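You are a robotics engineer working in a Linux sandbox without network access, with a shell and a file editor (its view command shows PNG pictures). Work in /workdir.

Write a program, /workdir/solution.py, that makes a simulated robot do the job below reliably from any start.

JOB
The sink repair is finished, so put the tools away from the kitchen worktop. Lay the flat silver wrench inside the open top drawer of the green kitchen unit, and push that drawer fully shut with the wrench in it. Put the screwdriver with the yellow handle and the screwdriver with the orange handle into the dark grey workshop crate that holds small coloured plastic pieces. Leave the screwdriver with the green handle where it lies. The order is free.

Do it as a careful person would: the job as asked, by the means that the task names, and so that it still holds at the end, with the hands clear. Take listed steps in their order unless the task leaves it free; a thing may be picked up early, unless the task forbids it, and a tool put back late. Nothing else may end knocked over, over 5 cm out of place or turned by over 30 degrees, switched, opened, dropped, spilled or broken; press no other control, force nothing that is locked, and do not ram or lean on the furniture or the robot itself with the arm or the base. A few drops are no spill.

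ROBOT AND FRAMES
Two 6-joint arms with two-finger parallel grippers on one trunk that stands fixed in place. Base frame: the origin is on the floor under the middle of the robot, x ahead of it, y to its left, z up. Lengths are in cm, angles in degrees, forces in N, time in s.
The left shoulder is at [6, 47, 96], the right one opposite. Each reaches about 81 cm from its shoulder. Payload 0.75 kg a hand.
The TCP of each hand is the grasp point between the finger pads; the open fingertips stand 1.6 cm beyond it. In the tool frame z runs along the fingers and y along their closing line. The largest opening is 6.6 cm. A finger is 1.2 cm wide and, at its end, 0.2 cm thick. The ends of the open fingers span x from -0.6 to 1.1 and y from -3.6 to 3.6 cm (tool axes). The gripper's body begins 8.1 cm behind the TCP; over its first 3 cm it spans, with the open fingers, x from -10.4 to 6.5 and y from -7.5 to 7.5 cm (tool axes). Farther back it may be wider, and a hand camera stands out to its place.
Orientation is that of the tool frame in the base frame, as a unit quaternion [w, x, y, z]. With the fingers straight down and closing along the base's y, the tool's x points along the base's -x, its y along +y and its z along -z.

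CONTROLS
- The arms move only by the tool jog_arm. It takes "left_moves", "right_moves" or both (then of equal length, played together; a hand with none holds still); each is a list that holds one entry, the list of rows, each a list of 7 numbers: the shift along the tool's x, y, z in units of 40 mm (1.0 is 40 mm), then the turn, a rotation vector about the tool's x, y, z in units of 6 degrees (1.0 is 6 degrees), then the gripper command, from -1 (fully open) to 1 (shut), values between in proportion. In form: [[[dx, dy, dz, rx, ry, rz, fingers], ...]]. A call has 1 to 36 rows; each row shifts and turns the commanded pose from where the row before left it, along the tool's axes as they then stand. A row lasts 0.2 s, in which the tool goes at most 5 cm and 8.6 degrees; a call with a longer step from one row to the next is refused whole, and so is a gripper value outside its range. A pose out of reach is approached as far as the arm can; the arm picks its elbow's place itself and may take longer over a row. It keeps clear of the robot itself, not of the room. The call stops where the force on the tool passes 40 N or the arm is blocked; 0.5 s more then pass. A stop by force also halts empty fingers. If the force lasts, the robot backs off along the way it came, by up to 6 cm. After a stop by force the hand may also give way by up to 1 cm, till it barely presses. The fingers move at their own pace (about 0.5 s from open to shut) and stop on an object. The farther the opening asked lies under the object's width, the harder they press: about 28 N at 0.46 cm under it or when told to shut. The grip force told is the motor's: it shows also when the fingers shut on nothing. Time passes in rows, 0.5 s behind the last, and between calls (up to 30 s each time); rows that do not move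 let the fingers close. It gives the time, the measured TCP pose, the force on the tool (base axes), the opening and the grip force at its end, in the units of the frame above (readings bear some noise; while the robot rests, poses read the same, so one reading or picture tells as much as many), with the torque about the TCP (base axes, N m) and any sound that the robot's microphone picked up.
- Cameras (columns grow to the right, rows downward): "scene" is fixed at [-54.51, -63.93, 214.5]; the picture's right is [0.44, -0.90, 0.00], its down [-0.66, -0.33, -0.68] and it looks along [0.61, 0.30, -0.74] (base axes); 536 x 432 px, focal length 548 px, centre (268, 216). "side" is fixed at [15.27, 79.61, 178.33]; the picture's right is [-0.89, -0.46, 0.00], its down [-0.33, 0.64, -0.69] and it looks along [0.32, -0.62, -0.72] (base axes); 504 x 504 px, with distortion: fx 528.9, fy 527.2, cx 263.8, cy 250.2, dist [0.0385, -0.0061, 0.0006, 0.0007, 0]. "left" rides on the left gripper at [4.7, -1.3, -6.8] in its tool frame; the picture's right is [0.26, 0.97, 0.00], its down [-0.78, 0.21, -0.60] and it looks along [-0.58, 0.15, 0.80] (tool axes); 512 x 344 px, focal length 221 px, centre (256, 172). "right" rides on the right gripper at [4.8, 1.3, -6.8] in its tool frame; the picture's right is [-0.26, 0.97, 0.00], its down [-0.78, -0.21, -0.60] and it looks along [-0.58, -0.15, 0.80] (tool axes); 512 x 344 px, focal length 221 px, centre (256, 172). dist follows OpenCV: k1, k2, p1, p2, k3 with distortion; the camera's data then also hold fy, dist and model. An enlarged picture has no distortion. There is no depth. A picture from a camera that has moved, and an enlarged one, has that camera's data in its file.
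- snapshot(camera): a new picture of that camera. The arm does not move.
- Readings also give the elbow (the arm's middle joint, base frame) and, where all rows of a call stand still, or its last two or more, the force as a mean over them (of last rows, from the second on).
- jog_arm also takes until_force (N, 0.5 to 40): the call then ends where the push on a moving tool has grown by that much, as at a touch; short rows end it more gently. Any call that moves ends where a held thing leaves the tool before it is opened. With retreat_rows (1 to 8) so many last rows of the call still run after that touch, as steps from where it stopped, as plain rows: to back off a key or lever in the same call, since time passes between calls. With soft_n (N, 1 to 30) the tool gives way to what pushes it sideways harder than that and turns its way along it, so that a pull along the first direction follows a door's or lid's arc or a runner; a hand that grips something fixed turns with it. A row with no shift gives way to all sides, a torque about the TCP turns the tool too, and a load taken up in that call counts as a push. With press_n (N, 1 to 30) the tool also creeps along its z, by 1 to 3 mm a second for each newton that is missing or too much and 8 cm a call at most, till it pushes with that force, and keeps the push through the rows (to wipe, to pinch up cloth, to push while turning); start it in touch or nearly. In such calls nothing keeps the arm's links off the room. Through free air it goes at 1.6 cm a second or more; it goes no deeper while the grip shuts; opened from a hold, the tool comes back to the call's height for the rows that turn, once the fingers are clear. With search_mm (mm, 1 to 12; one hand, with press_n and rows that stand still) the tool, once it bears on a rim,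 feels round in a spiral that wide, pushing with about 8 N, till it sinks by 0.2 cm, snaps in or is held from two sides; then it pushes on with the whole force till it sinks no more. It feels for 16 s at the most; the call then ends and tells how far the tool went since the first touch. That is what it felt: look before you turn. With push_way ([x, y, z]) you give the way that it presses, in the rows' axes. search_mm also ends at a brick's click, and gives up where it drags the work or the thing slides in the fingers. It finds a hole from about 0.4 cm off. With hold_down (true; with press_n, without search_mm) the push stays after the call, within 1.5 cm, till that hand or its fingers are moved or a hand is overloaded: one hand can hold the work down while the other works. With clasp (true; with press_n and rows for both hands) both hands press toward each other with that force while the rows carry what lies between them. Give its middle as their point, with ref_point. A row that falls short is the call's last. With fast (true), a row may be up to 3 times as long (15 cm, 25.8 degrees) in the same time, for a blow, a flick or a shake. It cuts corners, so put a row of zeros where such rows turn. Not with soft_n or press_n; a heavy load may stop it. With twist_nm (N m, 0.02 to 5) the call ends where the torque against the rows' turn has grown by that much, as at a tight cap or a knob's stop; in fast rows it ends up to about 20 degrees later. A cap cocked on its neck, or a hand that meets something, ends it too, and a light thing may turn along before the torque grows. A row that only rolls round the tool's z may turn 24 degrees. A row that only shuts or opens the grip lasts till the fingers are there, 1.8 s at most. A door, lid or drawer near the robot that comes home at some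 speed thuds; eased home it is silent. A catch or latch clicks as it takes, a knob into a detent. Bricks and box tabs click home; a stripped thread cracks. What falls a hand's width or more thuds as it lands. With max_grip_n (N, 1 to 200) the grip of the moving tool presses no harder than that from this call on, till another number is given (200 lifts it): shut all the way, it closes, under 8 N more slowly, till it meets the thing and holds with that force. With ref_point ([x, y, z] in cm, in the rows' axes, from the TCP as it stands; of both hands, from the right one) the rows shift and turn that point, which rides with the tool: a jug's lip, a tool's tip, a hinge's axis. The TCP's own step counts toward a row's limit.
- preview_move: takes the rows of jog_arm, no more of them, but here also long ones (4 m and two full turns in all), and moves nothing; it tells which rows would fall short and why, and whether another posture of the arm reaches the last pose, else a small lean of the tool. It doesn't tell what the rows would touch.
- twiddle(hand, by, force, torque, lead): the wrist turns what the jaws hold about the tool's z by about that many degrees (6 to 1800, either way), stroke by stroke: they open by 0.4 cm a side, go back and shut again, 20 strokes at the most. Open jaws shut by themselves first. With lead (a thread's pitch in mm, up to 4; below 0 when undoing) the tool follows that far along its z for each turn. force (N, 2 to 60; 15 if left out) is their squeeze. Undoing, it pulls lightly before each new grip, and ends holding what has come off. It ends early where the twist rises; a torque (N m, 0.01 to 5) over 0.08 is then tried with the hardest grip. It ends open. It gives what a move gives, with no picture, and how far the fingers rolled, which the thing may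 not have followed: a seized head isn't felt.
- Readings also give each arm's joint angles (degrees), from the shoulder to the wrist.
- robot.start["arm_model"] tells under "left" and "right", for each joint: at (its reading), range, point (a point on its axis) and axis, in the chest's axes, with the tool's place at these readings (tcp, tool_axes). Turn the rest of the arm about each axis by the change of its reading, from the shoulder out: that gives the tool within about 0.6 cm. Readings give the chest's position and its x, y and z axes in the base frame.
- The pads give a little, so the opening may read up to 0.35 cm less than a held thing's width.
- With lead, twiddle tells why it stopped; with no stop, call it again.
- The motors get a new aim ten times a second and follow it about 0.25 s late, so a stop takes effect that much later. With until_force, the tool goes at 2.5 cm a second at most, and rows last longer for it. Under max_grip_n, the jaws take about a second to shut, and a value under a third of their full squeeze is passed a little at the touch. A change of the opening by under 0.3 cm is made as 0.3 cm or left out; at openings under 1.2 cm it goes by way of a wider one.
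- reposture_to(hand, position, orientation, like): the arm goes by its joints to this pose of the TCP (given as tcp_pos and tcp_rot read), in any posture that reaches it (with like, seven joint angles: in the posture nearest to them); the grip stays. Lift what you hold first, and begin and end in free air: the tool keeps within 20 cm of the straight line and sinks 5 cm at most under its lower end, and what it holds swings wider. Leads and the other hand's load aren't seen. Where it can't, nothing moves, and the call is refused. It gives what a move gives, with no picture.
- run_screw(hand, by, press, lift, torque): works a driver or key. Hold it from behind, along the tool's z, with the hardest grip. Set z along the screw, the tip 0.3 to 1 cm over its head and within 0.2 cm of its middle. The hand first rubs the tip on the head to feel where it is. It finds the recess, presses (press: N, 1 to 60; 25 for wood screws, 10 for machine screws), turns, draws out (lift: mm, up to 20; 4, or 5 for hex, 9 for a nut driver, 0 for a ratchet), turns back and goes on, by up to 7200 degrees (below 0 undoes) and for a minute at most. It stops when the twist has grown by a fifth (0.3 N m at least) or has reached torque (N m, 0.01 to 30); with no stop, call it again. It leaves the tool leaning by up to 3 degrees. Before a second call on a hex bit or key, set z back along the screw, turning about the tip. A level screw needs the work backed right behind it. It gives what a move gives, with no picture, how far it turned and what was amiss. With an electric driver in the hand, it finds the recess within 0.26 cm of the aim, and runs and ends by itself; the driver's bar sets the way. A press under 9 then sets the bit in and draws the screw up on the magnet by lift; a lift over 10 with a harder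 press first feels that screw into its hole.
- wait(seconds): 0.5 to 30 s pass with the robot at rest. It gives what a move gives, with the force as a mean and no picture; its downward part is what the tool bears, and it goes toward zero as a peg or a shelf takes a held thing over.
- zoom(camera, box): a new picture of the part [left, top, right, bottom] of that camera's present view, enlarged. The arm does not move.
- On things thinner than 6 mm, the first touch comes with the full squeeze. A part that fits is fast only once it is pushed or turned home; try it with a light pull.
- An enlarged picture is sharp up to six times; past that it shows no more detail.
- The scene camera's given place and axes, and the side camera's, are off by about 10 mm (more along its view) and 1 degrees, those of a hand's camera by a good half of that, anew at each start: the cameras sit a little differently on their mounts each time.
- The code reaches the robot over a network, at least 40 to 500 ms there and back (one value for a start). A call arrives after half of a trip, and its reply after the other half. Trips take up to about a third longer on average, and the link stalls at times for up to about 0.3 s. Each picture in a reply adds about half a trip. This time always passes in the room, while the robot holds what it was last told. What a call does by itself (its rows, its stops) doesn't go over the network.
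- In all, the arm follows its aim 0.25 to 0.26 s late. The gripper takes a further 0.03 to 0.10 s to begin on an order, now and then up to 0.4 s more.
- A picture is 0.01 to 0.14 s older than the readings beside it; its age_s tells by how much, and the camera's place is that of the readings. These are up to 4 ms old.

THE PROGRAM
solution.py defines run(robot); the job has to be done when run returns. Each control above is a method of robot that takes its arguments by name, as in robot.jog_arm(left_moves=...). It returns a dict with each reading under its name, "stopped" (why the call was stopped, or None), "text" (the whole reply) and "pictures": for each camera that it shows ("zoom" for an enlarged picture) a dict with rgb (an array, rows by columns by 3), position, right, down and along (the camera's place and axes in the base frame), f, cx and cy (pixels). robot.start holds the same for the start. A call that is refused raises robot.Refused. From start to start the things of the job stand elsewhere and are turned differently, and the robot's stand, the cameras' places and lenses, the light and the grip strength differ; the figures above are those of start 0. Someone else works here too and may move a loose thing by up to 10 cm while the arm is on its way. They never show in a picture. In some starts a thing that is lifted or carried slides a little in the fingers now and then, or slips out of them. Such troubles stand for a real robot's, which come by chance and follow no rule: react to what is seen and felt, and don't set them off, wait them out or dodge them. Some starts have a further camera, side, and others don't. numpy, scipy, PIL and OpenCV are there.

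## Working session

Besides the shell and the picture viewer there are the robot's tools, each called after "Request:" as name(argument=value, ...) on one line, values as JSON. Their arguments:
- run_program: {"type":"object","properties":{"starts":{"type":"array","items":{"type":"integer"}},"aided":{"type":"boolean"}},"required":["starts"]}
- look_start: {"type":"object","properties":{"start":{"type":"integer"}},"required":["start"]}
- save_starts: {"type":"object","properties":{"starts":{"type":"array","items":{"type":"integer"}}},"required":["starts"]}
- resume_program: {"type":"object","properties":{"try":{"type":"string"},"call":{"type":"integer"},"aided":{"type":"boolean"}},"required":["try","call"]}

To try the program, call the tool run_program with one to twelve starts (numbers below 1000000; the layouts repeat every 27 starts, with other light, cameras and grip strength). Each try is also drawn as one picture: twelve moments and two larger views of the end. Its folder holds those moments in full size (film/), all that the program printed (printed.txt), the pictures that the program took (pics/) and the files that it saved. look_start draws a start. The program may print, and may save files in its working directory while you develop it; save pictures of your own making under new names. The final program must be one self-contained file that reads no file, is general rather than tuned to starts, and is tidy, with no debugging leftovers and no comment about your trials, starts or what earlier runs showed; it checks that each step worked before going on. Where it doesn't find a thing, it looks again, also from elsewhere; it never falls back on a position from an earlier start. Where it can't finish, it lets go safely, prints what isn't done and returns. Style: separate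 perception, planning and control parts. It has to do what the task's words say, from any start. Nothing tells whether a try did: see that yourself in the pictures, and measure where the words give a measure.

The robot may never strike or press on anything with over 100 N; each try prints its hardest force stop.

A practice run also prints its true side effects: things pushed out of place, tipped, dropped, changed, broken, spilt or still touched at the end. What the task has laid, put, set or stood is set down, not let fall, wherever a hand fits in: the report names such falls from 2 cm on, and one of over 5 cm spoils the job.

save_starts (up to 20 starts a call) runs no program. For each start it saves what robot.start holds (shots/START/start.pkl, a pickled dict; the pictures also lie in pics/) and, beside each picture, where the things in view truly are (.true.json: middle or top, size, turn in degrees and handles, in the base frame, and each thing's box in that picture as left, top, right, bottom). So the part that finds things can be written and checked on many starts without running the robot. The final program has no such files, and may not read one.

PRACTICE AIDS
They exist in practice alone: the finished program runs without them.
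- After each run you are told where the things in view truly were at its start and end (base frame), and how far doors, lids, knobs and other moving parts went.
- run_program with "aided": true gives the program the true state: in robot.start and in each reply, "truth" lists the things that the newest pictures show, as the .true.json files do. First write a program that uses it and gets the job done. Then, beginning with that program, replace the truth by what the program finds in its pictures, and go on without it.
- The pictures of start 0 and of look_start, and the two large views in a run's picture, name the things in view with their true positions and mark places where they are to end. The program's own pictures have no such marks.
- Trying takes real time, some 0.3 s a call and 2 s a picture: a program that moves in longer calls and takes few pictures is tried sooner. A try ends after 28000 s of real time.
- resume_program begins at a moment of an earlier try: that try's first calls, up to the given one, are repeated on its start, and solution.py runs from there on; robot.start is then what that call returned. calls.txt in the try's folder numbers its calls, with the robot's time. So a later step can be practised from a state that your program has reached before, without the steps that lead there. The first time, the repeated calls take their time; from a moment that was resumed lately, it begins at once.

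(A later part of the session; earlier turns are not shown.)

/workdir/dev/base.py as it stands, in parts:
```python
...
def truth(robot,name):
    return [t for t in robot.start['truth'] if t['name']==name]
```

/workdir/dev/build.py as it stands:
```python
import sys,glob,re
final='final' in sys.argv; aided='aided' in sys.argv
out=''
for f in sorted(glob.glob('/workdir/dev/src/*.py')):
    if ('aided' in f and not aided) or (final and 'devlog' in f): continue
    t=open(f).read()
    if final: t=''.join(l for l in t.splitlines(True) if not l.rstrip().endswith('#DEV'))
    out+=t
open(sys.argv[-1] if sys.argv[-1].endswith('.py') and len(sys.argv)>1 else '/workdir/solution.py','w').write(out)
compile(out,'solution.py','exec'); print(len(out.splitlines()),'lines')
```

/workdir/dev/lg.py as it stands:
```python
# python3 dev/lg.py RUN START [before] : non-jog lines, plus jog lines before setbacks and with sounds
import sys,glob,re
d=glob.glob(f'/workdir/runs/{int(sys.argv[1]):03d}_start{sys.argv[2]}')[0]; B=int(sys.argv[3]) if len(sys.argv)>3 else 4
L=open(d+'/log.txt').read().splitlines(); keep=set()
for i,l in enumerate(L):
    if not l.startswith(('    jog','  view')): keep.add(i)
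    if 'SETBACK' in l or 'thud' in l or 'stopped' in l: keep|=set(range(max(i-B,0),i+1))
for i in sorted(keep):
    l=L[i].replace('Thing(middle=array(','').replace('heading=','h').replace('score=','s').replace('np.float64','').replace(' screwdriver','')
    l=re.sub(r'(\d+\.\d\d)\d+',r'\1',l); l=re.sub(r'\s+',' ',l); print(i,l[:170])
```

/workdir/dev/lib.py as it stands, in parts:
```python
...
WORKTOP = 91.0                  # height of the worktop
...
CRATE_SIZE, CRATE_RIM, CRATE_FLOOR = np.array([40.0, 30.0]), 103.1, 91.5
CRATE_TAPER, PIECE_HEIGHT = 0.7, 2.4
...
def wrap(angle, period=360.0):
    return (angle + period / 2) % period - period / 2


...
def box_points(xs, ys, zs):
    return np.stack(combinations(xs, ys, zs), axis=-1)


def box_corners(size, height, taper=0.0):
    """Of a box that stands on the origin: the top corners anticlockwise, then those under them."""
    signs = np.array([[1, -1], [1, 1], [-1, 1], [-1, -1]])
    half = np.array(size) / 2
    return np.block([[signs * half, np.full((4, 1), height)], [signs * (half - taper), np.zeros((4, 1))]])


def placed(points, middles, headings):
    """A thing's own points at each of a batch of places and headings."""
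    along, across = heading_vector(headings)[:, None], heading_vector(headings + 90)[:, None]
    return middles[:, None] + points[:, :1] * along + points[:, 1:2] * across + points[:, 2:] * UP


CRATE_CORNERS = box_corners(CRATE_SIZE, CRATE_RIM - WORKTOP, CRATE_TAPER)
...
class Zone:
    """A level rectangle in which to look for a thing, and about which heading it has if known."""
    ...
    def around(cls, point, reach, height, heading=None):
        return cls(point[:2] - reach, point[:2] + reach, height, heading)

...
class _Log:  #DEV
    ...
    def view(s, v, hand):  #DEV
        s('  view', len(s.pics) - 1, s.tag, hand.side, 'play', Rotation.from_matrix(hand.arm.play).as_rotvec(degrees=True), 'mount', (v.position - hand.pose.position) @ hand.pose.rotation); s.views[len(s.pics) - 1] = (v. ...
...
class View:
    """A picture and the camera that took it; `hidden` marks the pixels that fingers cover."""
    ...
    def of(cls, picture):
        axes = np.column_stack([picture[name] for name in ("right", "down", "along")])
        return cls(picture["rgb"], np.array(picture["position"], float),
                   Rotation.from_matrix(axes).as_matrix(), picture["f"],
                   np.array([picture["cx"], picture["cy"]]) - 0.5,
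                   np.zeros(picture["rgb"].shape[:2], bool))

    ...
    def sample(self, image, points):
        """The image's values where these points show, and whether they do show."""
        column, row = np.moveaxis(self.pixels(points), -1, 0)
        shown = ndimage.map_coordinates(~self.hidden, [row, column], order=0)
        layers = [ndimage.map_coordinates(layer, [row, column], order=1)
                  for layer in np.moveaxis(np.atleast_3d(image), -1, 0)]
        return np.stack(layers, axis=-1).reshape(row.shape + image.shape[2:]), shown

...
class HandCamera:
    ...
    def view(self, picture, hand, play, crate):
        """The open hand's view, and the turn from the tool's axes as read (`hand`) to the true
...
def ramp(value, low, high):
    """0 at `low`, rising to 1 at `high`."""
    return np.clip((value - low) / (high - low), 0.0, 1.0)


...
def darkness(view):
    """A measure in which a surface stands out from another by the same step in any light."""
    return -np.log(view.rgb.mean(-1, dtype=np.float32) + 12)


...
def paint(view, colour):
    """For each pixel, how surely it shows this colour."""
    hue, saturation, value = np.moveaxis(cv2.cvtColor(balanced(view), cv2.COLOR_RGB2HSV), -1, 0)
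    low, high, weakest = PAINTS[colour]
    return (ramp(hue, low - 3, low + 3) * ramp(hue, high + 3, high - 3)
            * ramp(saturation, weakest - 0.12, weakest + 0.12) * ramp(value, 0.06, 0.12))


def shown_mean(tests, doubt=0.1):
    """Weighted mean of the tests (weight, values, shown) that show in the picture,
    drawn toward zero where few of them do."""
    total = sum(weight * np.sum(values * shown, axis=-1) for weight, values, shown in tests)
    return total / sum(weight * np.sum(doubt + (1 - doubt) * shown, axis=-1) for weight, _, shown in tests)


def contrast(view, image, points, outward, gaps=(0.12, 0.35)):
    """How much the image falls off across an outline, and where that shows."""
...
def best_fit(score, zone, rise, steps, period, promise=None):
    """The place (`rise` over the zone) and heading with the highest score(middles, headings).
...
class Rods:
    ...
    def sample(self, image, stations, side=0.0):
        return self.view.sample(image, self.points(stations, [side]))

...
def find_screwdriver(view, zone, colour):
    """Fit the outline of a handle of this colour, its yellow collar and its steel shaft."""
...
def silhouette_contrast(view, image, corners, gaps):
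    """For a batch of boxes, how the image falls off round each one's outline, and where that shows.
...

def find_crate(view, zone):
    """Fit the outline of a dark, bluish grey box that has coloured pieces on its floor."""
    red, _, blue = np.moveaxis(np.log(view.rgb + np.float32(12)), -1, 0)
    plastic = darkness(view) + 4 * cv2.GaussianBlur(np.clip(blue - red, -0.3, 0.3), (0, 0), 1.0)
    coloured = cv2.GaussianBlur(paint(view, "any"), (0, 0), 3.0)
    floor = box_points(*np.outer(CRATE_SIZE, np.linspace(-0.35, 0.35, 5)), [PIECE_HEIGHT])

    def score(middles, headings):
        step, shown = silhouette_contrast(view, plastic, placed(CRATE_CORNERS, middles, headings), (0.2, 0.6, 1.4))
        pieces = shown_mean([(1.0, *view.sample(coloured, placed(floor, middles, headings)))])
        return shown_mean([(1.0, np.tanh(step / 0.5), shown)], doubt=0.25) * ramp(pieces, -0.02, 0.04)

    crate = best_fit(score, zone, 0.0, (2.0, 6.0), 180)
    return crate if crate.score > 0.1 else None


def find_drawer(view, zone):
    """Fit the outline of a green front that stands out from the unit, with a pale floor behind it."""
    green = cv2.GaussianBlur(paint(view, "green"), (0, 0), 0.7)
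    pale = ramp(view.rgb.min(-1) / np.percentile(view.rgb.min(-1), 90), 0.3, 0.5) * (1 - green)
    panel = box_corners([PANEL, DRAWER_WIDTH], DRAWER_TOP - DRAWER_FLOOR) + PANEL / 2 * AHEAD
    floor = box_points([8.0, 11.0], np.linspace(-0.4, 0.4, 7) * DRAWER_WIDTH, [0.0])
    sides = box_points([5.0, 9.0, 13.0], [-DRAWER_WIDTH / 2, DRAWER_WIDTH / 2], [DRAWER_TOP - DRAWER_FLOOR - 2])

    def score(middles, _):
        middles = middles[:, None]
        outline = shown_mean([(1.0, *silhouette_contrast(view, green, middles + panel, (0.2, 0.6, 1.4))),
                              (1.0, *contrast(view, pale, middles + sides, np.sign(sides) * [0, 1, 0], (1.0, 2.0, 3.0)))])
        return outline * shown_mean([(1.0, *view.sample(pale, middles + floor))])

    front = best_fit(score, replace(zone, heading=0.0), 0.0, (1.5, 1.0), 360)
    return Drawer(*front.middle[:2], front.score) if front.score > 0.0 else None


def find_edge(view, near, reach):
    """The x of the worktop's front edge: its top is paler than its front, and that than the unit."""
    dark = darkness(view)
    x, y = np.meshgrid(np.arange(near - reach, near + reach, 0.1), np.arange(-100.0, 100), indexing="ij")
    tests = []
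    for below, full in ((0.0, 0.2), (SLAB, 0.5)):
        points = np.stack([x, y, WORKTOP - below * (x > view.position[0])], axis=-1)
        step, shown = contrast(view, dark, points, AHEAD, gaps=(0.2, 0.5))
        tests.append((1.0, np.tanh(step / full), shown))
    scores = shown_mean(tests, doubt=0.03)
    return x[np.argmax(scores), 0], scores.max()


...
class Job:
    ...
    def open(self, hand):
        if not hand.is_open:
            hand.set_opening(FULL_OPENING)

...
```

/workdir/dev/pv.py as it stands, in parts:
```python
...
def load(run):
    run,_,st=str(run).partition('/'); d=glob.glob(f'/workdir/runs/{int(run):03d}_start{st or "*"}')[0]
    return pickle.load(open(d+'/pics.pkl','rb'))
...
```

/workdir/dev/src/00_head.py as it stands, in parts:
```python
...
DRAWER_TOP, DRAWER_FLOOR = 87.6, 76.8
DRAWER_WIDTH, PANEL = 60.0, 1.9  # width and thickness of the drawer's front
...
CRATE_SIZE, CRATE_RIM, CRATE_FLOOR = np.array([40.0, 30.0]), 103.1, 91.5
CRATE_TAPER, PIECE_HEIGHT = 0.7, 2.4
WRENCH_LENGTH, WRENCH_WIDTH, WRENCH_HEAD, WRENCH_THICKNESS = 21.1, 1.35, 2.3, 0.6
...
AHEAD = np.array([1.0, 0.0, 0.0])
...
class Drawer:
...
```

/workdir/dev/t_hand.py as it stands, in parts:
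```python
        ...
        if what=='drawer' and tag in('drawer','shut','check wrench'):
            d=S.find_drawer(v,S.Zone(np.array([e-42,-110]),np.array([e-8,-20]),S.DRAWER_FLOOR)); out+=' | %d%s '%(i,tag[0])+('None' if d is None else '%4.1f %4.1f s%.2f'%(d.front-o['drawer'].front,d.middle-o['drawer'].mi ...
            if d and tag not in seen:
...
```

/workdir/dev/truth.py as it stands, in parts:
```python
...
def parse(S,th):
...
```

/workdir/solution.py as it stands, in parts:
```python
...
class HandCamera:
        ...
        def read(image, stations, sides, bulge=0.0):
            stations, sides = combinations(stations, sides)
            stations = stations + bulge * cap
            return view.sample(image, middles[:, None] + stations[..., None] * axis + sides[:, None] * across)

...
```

```bash
cd /workdir && python3 - <<'E'
p='dev/src/12_finders.py'; t=open(p).read()
a=t.index('def find_crate'); b=t.index('def find_drawer')
t=t[:a]+'''def find_crate(view, zone):
    """Fit the outline and the light rim of a dark, bluish grey box with coloured pieces in it."""
    dark = darkness(view)
    red, _, blue = np.moveaxis(np.log(view.rgb + np.float32(12)), -1, 0)
    plastic = dark + 4 * cv2.GaussianBlur(np.clip(blue - red, -0.3, 0.3), (0, 0), 1.0)
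    glint = ramp(cv2.morphologyEx(dark, cv2.MORPH_BLACKHAT, np.ones((5, 5))), 0.02, 0.14)
    glint = cv2.GaussianBlur(glint, (0, 0), 0.7) - cv2.GaussianBlur(glint, (0, 0), 4.0)
    coloured = cv2.GaussianBlur(paint(view, "any"), (0, 0), 3.0)
    floor = box_points(*np.outer(CRATE_SIZE, np.linspace(-0.35, 0.35, 5)), [PIECE_HEIGHT])
    top = box_corners(CRATE_SIZE - 0.5, CRATE_RIM - WORKTOP)[:4]
    rim = np.linspace(top, np.roll(top, 1, axis=0), 12)[1:-1].reshape(-1, 3)

    def score(middles, headings):
        step, shown = silhouette_contrast(view, plastic, placed(CRATE_CORNERS, middles, headings), (0.2, 0.6, 1.4))
        outline = shown_mean([(1.0, np.tanh(step / 0.5), shown)], doubt=0.25)
        light, pieces = (shown_mean([(1.0, *view.sample(image, placed(points, middles, headings)))])
                         for image, points in ((glint, rim), (coloured, floor)))
        return (outline + GL * light) * ramp(pieces, -0.02, 0.04)

    crate = best_fit(score, zone, 0.0, (2.0, 6.0), 180)
    return crate if crate.score > 0.1 else None


'''+t[b:]
open('dev/src/12_finders.py','w').write(t+'GL=1.\n')
E
python3 dev/build.py dev/lib.py
cat > dev/t_crate.py <<'E'
import sys,pickle,time,numpy as np,cv2
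sys.path.insert(0,'/workdir/dev'); import truth, lib as S, pv
np.set_printoptions(precision=2,suppress=True,linewidth=200)
D=pickle.load(open('dev/scene.pkl','rb')); V=[]
for n in range(40):
    st=pickle.load(open(f'shots/{n}/start.pkl','rb')); v=S.replace(S.View.of(st['pictures']['scene']),axes=D[n][0]); o=truth.parse(S,D[n][1]); e=o['edge']
    t=S.find_screwdriver(v,S.Zone.around(o['orange'].middle,5,91.,0.),'orange')
    if t and n!=27: V.append((n,v,o,(t.middle-o['orange'].middle)[:2]))
for S.GL,tp in ((0,.7),(.7,.7),(1.5,.7),(1.5,.3),(3,.7)):
    R=[]; S.CRATE_CORNERS=S.box_corners(S.CRATE_SIZE,12.1,tp)
    for n,v,o,d in V:
        c=S.find_crate(v,S.Zone.around(o['crate'].middle,9,91.,o['crate'].heading+2))
        R.append([*((c.middle-o['crate'].middle)[:2]-d),S.wrap(c.heading-o['crate'].heading,180),c.score])
    R=np.array(R); print(S.GL,tp,R.mean(0),R.std(0),np.abs(R).max(0),R[:,3].min(),[V[i][0] for i in np.abs(R[:,:3]).argmax(0)])
E
time python3 dev/t_crate.py
```

```text
1462 lines
0 0.7 [-0.18 -0.36  0.07  0.84] [0.28 0.5  0.83 0.06] [0.88 1.44 2.68 0.93] 0.6511195701888844 [4, 30, 33]
0.7 0.7 [-0.09 -0.11  0.06  0.95] [0.22 0.36 0.71 0.07] [0.77 1.05 2.4  1.04] 0.7552578093130377 [4, 39, 33]
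1.5 0.7 [-0.04 -0.07  0.09  1.1 ] [0.38 0.36 0.56 0.09] [1.6  1.06 2.21 1.25] 0.8493711245965354 [16, 39, 33]
1.5 0.3 [-0.01 -0.03  0.09  1.1 ] [0.37 0.37 0.47 0.1 ] [1.59 1.08 1.46 1.27] 0.8194090072112747 [16, 39, 33]
3 0.7 [-0.04 -0.04  0.14  1.41] [0.41 0.39 0.56 0.14] [1.61 1.07 2.19 1.7 ] 1.0247036553636382 [16, 39, 33]
real	0m29.165s
user	0m28.509s
sys	0m0.843s
```

```bash
cd /workdir && python3 - <<'E'
p='dev/src/12_finders.py'; t=open(p).read()
t=t.replace('GL=1.\n','').replace('outline + GL * light','outline + 0.8 * light').replace('return crate if crate.score > 0.1 else None','return crate if crate.score > 0.55 else None')
a=t.index('def find_drawer'); b=t.index('def find_edge')
t=t[:a]+'''def find_drawer(view, zone):
    """Fit a green front that stands out from the unit, with pale sides and a pale floor behind it."""
    green = cv2.GaussianBlur(paint(view, "green"), (0, 0), 0.7)
    pale = ramp(view.rgb.min(-1) / np.percentile(view.rgb.min(-1), 90), 0.25, 0.45) * (1 - green)
    depth, half = DRAWER_TOP - DRAWER_FLOOR, DRAWER_WIDTH / 2
    panel = box_corners([PANEL, DRAWER_WIDTH], depth) + PANEL / 2 * AHEAD
    floor = box_points([8.0, 11.0], np.linspace(-0.8, 0.8, 7) * half, [0.0])
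    sides = box_points(np.arange(5.0, 24, 3), [2 - half, half - 2], [depth - 2])

    def score(middles, _):
        middles = middles[:, None]
        front = silhouette_contrast(view, green, middles + panel, (0.2, 0.6, 1.4))
        walls = contrast(view, pale, middles + sides, np.sign(sides) * [0, 1, 0], (1.0, 2.0, 3.5))
        return ((shown_mean([(1.0, *front)]) + shown_mean([(1.0, *walls)], doubt=1.0))
                * shown_mean([(1.0, *view.sample(pale, middles + floor))]))

    front = best_fit(score, replace(zone, heading=0.0), 0.0, (1.5, 1.0), 360)
    return Drawer(*front.middle[:2], front.score) if front.score > 0.0 else None


'''+t[b:]
open(p,'w').write(t)
p='dev/src/00_head.py'; t=open(p).read(); t=t.replace("PIECE_HEIGHT = 0.7,","PIECE_HEIGHT = 0.5,"); open(p,'w').write(t)
E
python3 dev/build.py dev/lib.py; rm -f dev/g.png; python3 dev/t_hand.py drawer 6
```

```text
1463 lines
7/0 | 4d -0.0 -9.5 s0.63 | 8c -3.1 -10.8 s0.35 | 9d  0.4  0.2 s0.50
8/1 | 4d  0.4 -1.1 s0.73 | 9d  0.3  0.0 s0.52
8/2 | 4d  0.2 -8.5 s0.79 | 9d -0.1 -8.6 s0.78
8/4 | 4d  0.2  0.9 s0.76 | 9c  0.9  1.4 s0.33 | 10d  0.9  2.0 s0.44 | 11s 10.8 -15.6 s0.11
8/7 | 4d  0.0 -8.0 s0.55 | 9c  1.0 -10.4 s0.31 | 10d  0.4  0.4 s0.48 | 11s -0.3 -33.2 s0.28
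8/21 | 4d -0.0 -8.8 s0.57 | 19d -0.1  0.5 s0.51
8/23 | 4d  0.5  2.3 s0.58 | 9c -2.6 -11.8 s0.30 | 10d  0.2 -2.7 s0.76 | 11s -1.1 -35.1 s0.36
```

View /workdir/dev/g.png

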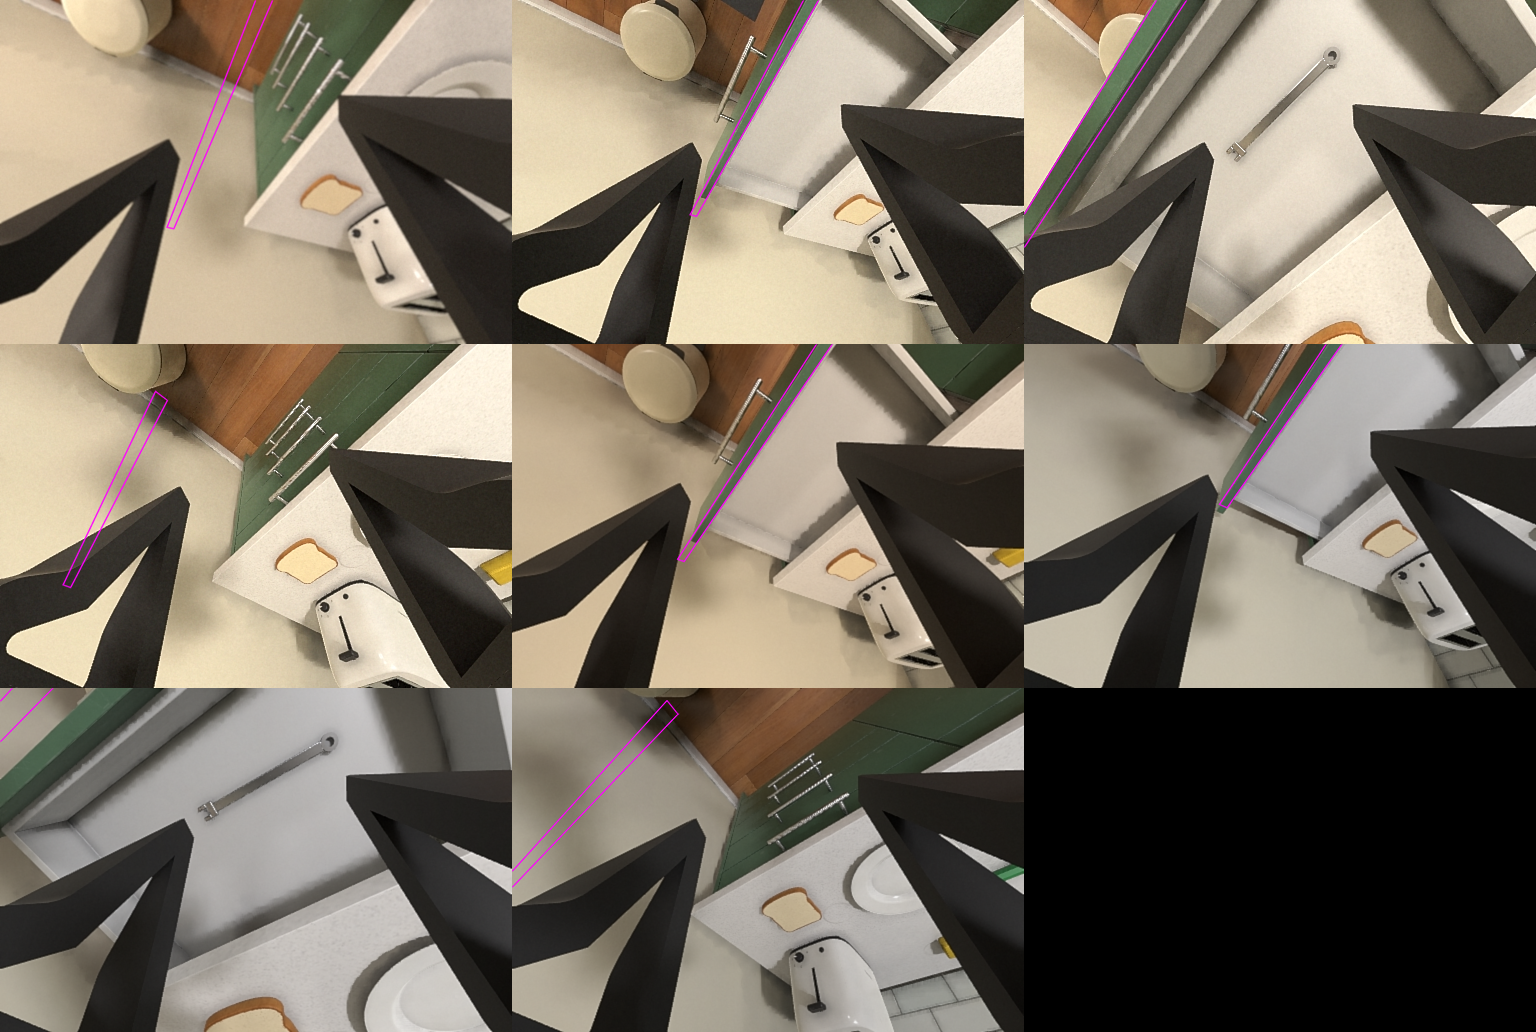

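```bash
cd /workdir && python3 - <<'E'
p='dev/src/12_finders.py'; t=open(p).read()
a=t.index('def find_drawer'); b=t.index('def find_edge')
t=t[:a]+'''def find_drawer(view, zone):
    """Fit the green top of a drawer's front and the colourless box behind it."""
    green = cv2.GaussianBlur(paint(view, "green"), (0, 0), 0.7)
    plain = 1 - np.maximum(green, paint(view, "any"))
    pale = plain * ramp(view.rgb.min(-1) / np.percentile(view.rgb.min(-1), 90), 0.25, 0.45)
    half, aside = DRAWER_WIDTH / 2, np.array([0.0, 1.0, 0.0])
    stations = np.linspace(-0.9, 0.9, 12) * half
    floor = box_points([10.0, 13.0], 0.7 * stations, [DRAWER_FLOOR - DRAWER_TOP])
    ends = box_points([PANEL / 2], [-half, half], [0.0])
    sides = box_points(np.arange(6.0, 24, 3), [2 - half, half - 2], [-2.0])

    def score(middles, _):
        def outline(image, points, outward, gaps):
            return shown_mean([(1.0, *contrast(view, image, middles[:, None] + points, outward, gaps))], doubt=0.5)

        return shown_mean([(1.0, *view.sample(pale, middles[:, None] + floor))]) * (
            outline(green, box_points([PANEL], stations, [0.0]), AHEAD, (0.2, 0.6, 1.2))
            * (1 + 0.4 * outline(green, ends, np.sign(ends) * aside, (0.7, 1.5, 3.0))
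               + 0.6 * outline(plain, sides, np.sign(sides) * aside, (0.7, 1.5, 3.0))))

    front = best_fit(score, replace(zone, heading=0.0), 0.0, (1.2, 1.0), 360)
    return Drawer(*front.middle[:2], front.score) if front.score > 0.0 else None


'''+t[b:]
open(p,'w').write(t)
E
sed -i 's/np.array(\[e-8,-20\]),S.DRAWER_FLOOR/np.array([e-8,-20]),S.DRAWER_TOP/' dev/t_hand.py
python3 dev/build.py dev/lib.py; rm -f dev/g.png; python3 dev/t_hand.py drawer 6
python3 - <<'E'
import sys,pickle,time,numpy as np,cv2
sys.path.insert(0,'/workdir/dev'); import truth, lib as S, pv
D=pickle.load(open('dev/scene.pkl','rb')); out=''
for n in range(40):
    st=pickle.load(open(f'shots/{n}/start.pkl','rb')); v=S.replace(S.View.of(st['pictures']['scene']),axes=D[n][0]); o=truth.parse(S,D[n][1]); e=o['edge']
    d=S.find_drawer(v,S.Zone(np.array([e-42,-110]),np.array([e-8,-20]),S.DRAWER_TOP)); out+='| %d '%n+('None' if d is None else '%.1f %.1f s%.2f '%(d.front-o['drawer'].front,d.middle-o['drawer'].middle,d.score))
print(out)
E
```

```text
1467 lines
7/0 | 4d  0.1  0.5 s0.74 | 8c  2.7 -0.3 s0.34 | 9d  0.2  0.4 s0.83
8/1 | 4d  0.4  0.7 s0.92 | 9d  0.2  0.2 s0.93
8/2 | 4d  0.2 -1.4 s0.92 | 9d -0.1  1.3 s1.02
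8/4 | 4d  0.2  0.2 s0.99 | 9c  2.0  1.9 s0.31 | 10d  0.6  2.0 s0.73 | 11s 18.4 -16.2 s0.05
8/7 | 4d  0.1  1.2 s0.88 | 9c  2.1  6.3 s0.31 | 10d  0.3  0.4 s0.89 | 11s 18.8  6.0 s0.01
8/21 | 4d -0.1 -1.2 s0.93 | 19d -0.1  0.5 s0.92
8/23 | 4d  0.5 -6.6 s0.70 | 9c  2.3 -2.9 s0.28 | 10d  0.3 -2.1 s0.92 | 11s 18.3 -18.9 s0.05
| 0 -0.7 -6.5 s0.85 | 1 -0.5 -0.0 s0.97 | 2 -1.8 14.9 s0.46 | 3 0.0 -1.8 s0.59 | 4 -1.6 -1.3 s0.96 | 5 0.6 -1.3 s0.48 | 6 1.4 5.2 s0.46 | 7 0.3 13.4 s0.56 | 8 -0.4 -2.0 s0.90 | 9 -0.7 -4.8 s0.94 | 10 0.5 -0.4 s0.44 | 11 -0.5 0.3 s0.60 | 12 0.3 15.1 s0.47 | 13 -2.0 -1.8 s0.45 | 14 0.0 -1.1 s0.52 | 15 1.9 16.7 s0.40 | 16 0.7 0.3 s0.50 | 17 0.2 -0.8 s0.54 | 18 0.8 4.6 s0.41 | 19 1.0 -1.7 s1.14 | 20 0.5 -1.0 s0.85 | 21 -0.4 14.6 s0.53 | 22 0.8 7.1 s0.40 | 23 0.9 9.4 s0.54 | 24 0.7 16.5 s0.44 | 25 -0.1 -0.1 s1.07 | 26 -1.2 -10.7 s0.41 | 27 -0.2 0.1 s0.46 | 28 -1.1 0.4 s0.96 | 29 -0.8 6.6 s0.47 | 30 0.3 0.9 s0.49 | 31 1.1 4.2 s0.34 | 32 1.3 6.6 s0.39 | 33 1.3 -2.3 s0.57 | 34 -1.6 -1.3 s0.90 | 35 1.3 3.0 s0.46 | 36 -0.0 -1.5 s0.56 | 37 0.5 10.1 s0.54 | 38 -1.0 -12.6 s0.77 | 39 1.7 11.6 s0.43 
```

```bash
cd /workdir && wc -l dev/src/*.py && sed -n '/^def find_wrench/,/^def silhouette/p' dev/src/12_finders.py | head -40 && grep -n "def \|^class " dev/src/12_finders.py && python3 dev/lg.py 8 23 3 | tail -42
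```

```text
  165 dev/src/00_head.py
   19 dev/src/01_devlog.py
  151 dev/src/10_views.py
  266 dev/src/12_finders.py
   27 dev/src/15_aided.py
  420 dev/src/20_planning.py
  140 dev/src/30_control.py
  306 dev/src/40_job.py
 1494 total
def find_wrench(view, zone):
    """Fit a grey bar of the wrench's size that is darker than the ground on both its sides."""
    dark, grey = darkness(view), 1 - paint(view, "any")
    half = WRENCH_LENGTH / 2
    shank = np.linspace(2.5 - half, half - 2.5, 9)

    def ridge(rods, stations):
        (left, shown), (right, also) = (rods.sample(dark, stations, side) for side in (-1.6, 1.6))
        core = np.mean([rods.sample(dark, stations, side)[0] for side in (-0.5, 0, 0.5)], axis=0)
        step = core - np.maximum(left, right) - 0.5 * np.abs(left - right)
        return ramp(step, 0.0, 0.25) * ramp(step, 1.3, 0.9) * rods.sample(grey, stations)[0], shown & also

    def score(middles, headings):
        rods = Rods(view, middles, headings)
        beyond, beyond_shown = ridge(rods, [-half - 2.5, -half - 1, half + 1, half + 2.5])
        outline = [(0.5, *rods.flank(dark, shank, side * WRENCH_WIDTH / 2)) for side in (-1, 1)]
        outline += [(0.7, *rods.end(dark, side * half, [-0.6, 0.6], WRENCH_THICKNESS / 2)) for side in (-1, 1)]
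        return shown_mean([(3.0, *ridge(rods, shank))]
                          + [(weight, np.tanh(step / 0.3), shown) for weight, step, shown in outline]
                          ) - 0.25 * np.mean(beyond * beyond_shown, axis=-1)

    def promise(middles):
        return np.max([np.prod(ridge(Rods(view, middles, np.full(len(middles), heading)), [-1.5, 0, 1.5]),
                               axis=0).sum(-1) for heading in np.arange(0.0, 180, 22.5)], axis=0)

    thing = best_fit(score, zone, WRENCH_THICKNESS / 2, (0.7, 5.0), 180, promise)
    return thing if thing.score > 0.1 else None


def silhouette_contrast(view, image, corners, gaps):
7:def ramp(value, low, high):
12:def balanced(view):
21:def darkness(view):
30:def paint(view, colour):
38:def shown_mean(tests, doubt=0.1):
45:def contrast(view, image, points, outward, gaps=(0.12, 0.35)):
54:def best_fit(score, zone, rise, steps, period, promise=None):
86:class Rods:
90:    def __init__(self, view, middles, headings):
95:    def points(self, stations, sides):
99:    def sample(self, image, stations, side=0.0):
102:    def flank(self, image, stations, side):
105:    def end(self, image, station, sides, radius):
112:def find_screwdriver(view, zone, colour):
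120:    def score(middles, headings):
133:    def promise(middles):
140:def find_wrench(view, zone):
146:    def ridge(rods, stations):
152:    def score(middles, headings):
161:    def promise(middles):
169:def silhouette_contrast(view, image, corners, gaps):
185:def find_crate(view, zone):
197:    def score(middles, headings):
208:def find_drawer(view, zone):
219:    def score(middles, _):
220:        def outline(image, points, outward, gaps):
232:def find_edge(view, near, reach):
245:class Clutter:
250:    def __init__(self, *sightings):
264:    def at(self, own_points):
5 ===== lay the wrench in the drawer
11 grasp wrench [ 68. , -23.9, 91.3]), h-2.0, s1.0) pitch 36 skew 0 cost 2.21 [ 67.02 -23.87 92.65]
14 hover saw [ 68. , -23.9, 91.3]), h-2.0, s1.0)
25 touch [ 0.15 0.12 -0.27]
27 touch saw [ 68. , -23.9, 91.3]), h-2.0, s1.0) [-0.04 -0.15 1.33] [-0.85 -0.04 0.53]
44 laid [-0.12 -0.06 0.41]
53 ===== shut the drawer
68  jog 95.90 r 3 {'press_n': 7} [58.89, -78.14, 80.24] F [-12.2, 9.0, 6.4] w 0.00 
69  jog 97.10 r 3 {'press_n': 7} [59.3, -78.37, 80.05] F [-30.4, 16.3, 13.2] w 0.00 
70  jog 98.30 r 3 {'press_n': 7} [59.28, -78.42, 80.05] F [-3.2, -0.5, 6.1] w 0.00 
71  jog 99.70 r 3 {'press_n': 7} [59.26, -78.76, 80.02] F [3.3, -3.8, -1.0] w 0.00 ['stopped in row 3 (right hand): the force on the tool passed its limit at 40 N (the readi
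72 pushed 7 -1.21 1
79 ===== put the orange into the crate
85 grasp orange [57.63, 25.25, 92.08]), h(2.14), s(0.73)) pitch 30 skew 0 cost 0.00 [57.28 25.24 92.69]
88 hover saw [57.98, 25.05, 92.08]), h(0.21), s(0.52))
96 touch [0.09 0.02 0.24]
98 touch saw [58.77, 24.67, 92.08]), h(-0.67), s(0.46)) [-0.49 -0.38 1.27] [-0.86 0.01 0.51]
104 crate placement 3.56 [72.88 45.62 93.61]
114 laid [0.45 0.24 2.08]
116  jog 151.40 l 2 [73.28, 45.92, 95.95] F [-8.3, -0.4, 1.5] w 3.32 
117  jog 152.60 l 3 [73.06, 45.9, 98.64] F [-32.8, 0.6, -8.1] w 3.32 
118  jog 154.90 l 6 [73.53, 45.75, 106.66] F [7.2, 0.1, -5.0] w 3.32 
119  jog 156.00 l 2 [73.2, 45.71, 108.54] F [-24.8, -0.1, -8.7] w 3.32 ['stopped in row 2 (left hand): the force on the tool passed its limit at 40 N (the readings are from a
120 ===== put the yellow into the crate
128 grasp yellow [57.3 , 3.92, 92.08]), h(1.92), s(0.76)) pitch 39 skew -4 cost 1.59 [56.31 3.96 92.69]
132 hover saw [58.58, 3.73, 92.08]), h(-2.11), s(0.54))
140 touch [ 0.12 -0.1 0.45]
142 touch saw None None None
147 crate placement 8.17 [73.53 51.61 93.66]
156 laid [0.32 0.07 2.66]
```

```bash
cd /workdir && sed -n '60,78p;104,119p' runs/008_start23/log.txt | cut -c1-330; echo; grep -n -i "click" runs/008_start{4,7,23}/log.txt | cut -c1-300; sed -n '/===== lay/,/SETBACK/p' runs/008_start1/log.txt | tail -14 | cut -c1-260
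```

```text
    jog 80.40 r 24  [38.19, -78.21, 80.37] F [-9.8, 9.0, 8.0] w 0.00 
    jog 86.00 r 25  [55.35, -78.09, 80.17] F [-15.9, 9.5, 6.2] w 0.00 
    jog 87.30 r 3 {'press_n': 7} [55.71, -78.08, 80.17] F [-15.3, 11.0, 7.2] w 0.00 
    jog 88.50 r 3 {'press_n': 7} [56.07, -78.06, 80.16] F [-15.3, 10.5, 6.9] w 0.00 
    jog 89.70 r 3 {'press_n': 7} [56.35, -78.1, 80.16] F [-15.9, 10.9, 6.5] w 0.00 
    jog 91.00 r 3 {'press_n': 7} [56.71, -78.07, 80.13] F [-16.1, 10.6, 7.4] w 0.00 
    jog 92.20 r 3 {'press_n': 7} [57.06, -78.06, 80.13] F [-15.6, 10.9, 6.8] w 0.00 
    jog 93.50 r 3 {'press_n': 7} [57.39, -78.08, 80.12] F [-15.3, 9.8, 7.0] w 0.00 
    jog 94.70 r 3 {'press_n': 7} [58.04, -77.99, 80.3] F [-12.8, 8.9, 5.7] w 0.00 ['heard: click']
    jog 95.90 r 3 {'press_n': 7} [58.89, -78.14, 80.24] F [-12.2, 9.0, 6.4] w 0.00 
    jog 97.10 r 3 {'press_n': 7} [59.3, -78.37, 80.05] F [-30.4, 16.3, 13.2] w 0.00 
    jog 98.30 r 3 {'press_n': 7} [59.28, -78.42, 80.05] F [-3.2, -0.5, 6.1] w 0.00 
    jog 99.70 r 3 {'press_n': 7} [59.26, -78.76, 80.02] F [3.3, -3.8, -1.0] w 0.00 ['stopped in row 3 (right hand): the force on the tool passed its limit at 40 N (the readings are from after the stop); the commanded pose is now the measured one']
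pushed 7 -1.21 1
    jog 101.70 r 7  [45.53, -78.54, 79.09] F [7.8, -7.9, -10.9] w 0.00 
    jog 103.50 r 6  [45.24, -78.08, 94.86] F [-0.1, 0.2, -7.3] w 0.00 
    jog 104.80 r 1  [45.2, -78.11, 95.05] F [-0.2, 2.3, -6.9] w 6.59 
    jog 107.60 r 11  [36.39, -58.61, 118.84] F [-13.6, 3.3, -14.3] w 6.59 
    jog 108.70 r 2  [36.92, -58.74, 118.21] F [-12.0, 4.7, -13.0] w 6.59 
    jog 133.70 l 2  [57.83, 25.15, 95.49] F [5.2, -1.5, -6.9] w 2.13 
crate placement 3.56 [72.88 45.62 93.61]
    jog 136.80 l 8  [60.88, 30.37, 111.96] F [-23.1, 8.1, -12.9] w 2.13 
    jog 138.00 l 3  [61.66, 30.23, 109.93] F [-20.9, 7.9, -10.7] w 2.13 
    jog 140.80 l 10  [73.03, 45.59, 109.38] F [-31.2, -0.4, -12.5] w 2.13 
  view 18 entry left play [ 3.44  0.21 -0.81] mount [ 3.71 -1.45 -6.44]
    jog 144.50 l 13  [73.0, 45.89, 97.14] F [-26.8, 1.0, -4.4] w 2.13 
    jog 145.70 l 3 {'press_n': 3} [73.14, 45.9, 96.84] F [5.7, -0.2, 7.1] w 2.13 
    jog 146.90 l 3 {'press_n': 3} [73.26, 45.87, 96.15] F [9.3, -0.2, 8.8] w 2.13 
    jog 148.20 l 3 {'press_n': 3} [73.31, 45.87, 96.1] F [14.7, 0.4, 10.3] w 2.13 
    jog 149.40 l 3 {'press_n': 3} [73.33, 45.86, 96.09] F [13.2, 0.2, 9.4] w 2.13 
laid [0.45 0.24 2.08]
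    jog 150.40 l 1  [73.29, 45.92, 95.98] F [-7.1, 0.4, 1.2] w 3.32 
    jog 151.40 l 2  [73.28, 45.92, 95.95] F [-8.3, -0.4, 1.5] w 3.32 
    jog 152.60 l 3  [73.06, 45.9, 98.64] F [-32.8, 0.6, -8.1] w 3.32 
    jog 154.90 l 6  [73.53, 45.75, 106.66] F [7.2, 0.1, -5.0] w 3.32 

runs/008_start4/log.txt:66:    jog 93.60 r 3 {'press_n': 7} [52.52, -73.16, 80.38] F [-10.6, 9.0, 7.8] w 0.00 ['heard: click']
runs/008_start7/log.txt:70:    jog 100.50 r 3 {'press_n': 7} [53.17, -87.89, 80.57] F [-11.2, 12.6, 6.7] w 0.00 ['heard: click']
runs/008_start23/log.txt:68:    jog 94.70 r 3 {'press_n': 7} [58.04, -77.99, 80.3] F [-12.8, 8.9, 5.7] w 0.00 ['heard: click']
SETBACK it slipped out of the fingers
===== lay the wrench in the drawer
    jog 40.80 r 1  [58.8, -63.38, 97.98] F [8.6, -3.3, 3.3] w 6.58 
    jog 44.60 r 15  [22.03, -66.13, 121.04] F [1.5, 0.8, -11.7] w 6.58 
  view 9 drawer right play [ 0.79 -0.31 -0.95] mount [ 4.33  1.49 -7.12]
    jog 49.00 r 15  [53.2, -35.75, 111.2] F [-20.2, -5.7, -13.7] w 6.58 
  view 11 locate wrench right play [ 0.52 -0.04 -0.92] mount [ 4.34  1.5  -7.1 ]
    jog 51.00 r 5  [52.46, -21.13, 109.34] F [-16.3, -10.0, -8.9] w 6.58 
  view 12 locate wrench right play [ 0.14  0.18 -0.84] mount [ 4.36  1.48 -7.11]
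    jog 53.10 r 5  [51.5, -7.02, 105.92] F [-14.8, -13.3, -7.1] w 6.58 
  view 13 locate wrench right play [ 0.22  0.07 -0.78] mount [ 4.33  1.52 -7.1 ]
    jog 57.10 r 15  [53.31, -50.3, 110.7] F [-19.6, 2.7, -12.4] w 6.58 
  view 14 locate wrench right play [ 0.27 -0.75 -1.15] mount [ 4.32  1.51 -7.11]
SETBACK the wrench is not to be seen
```

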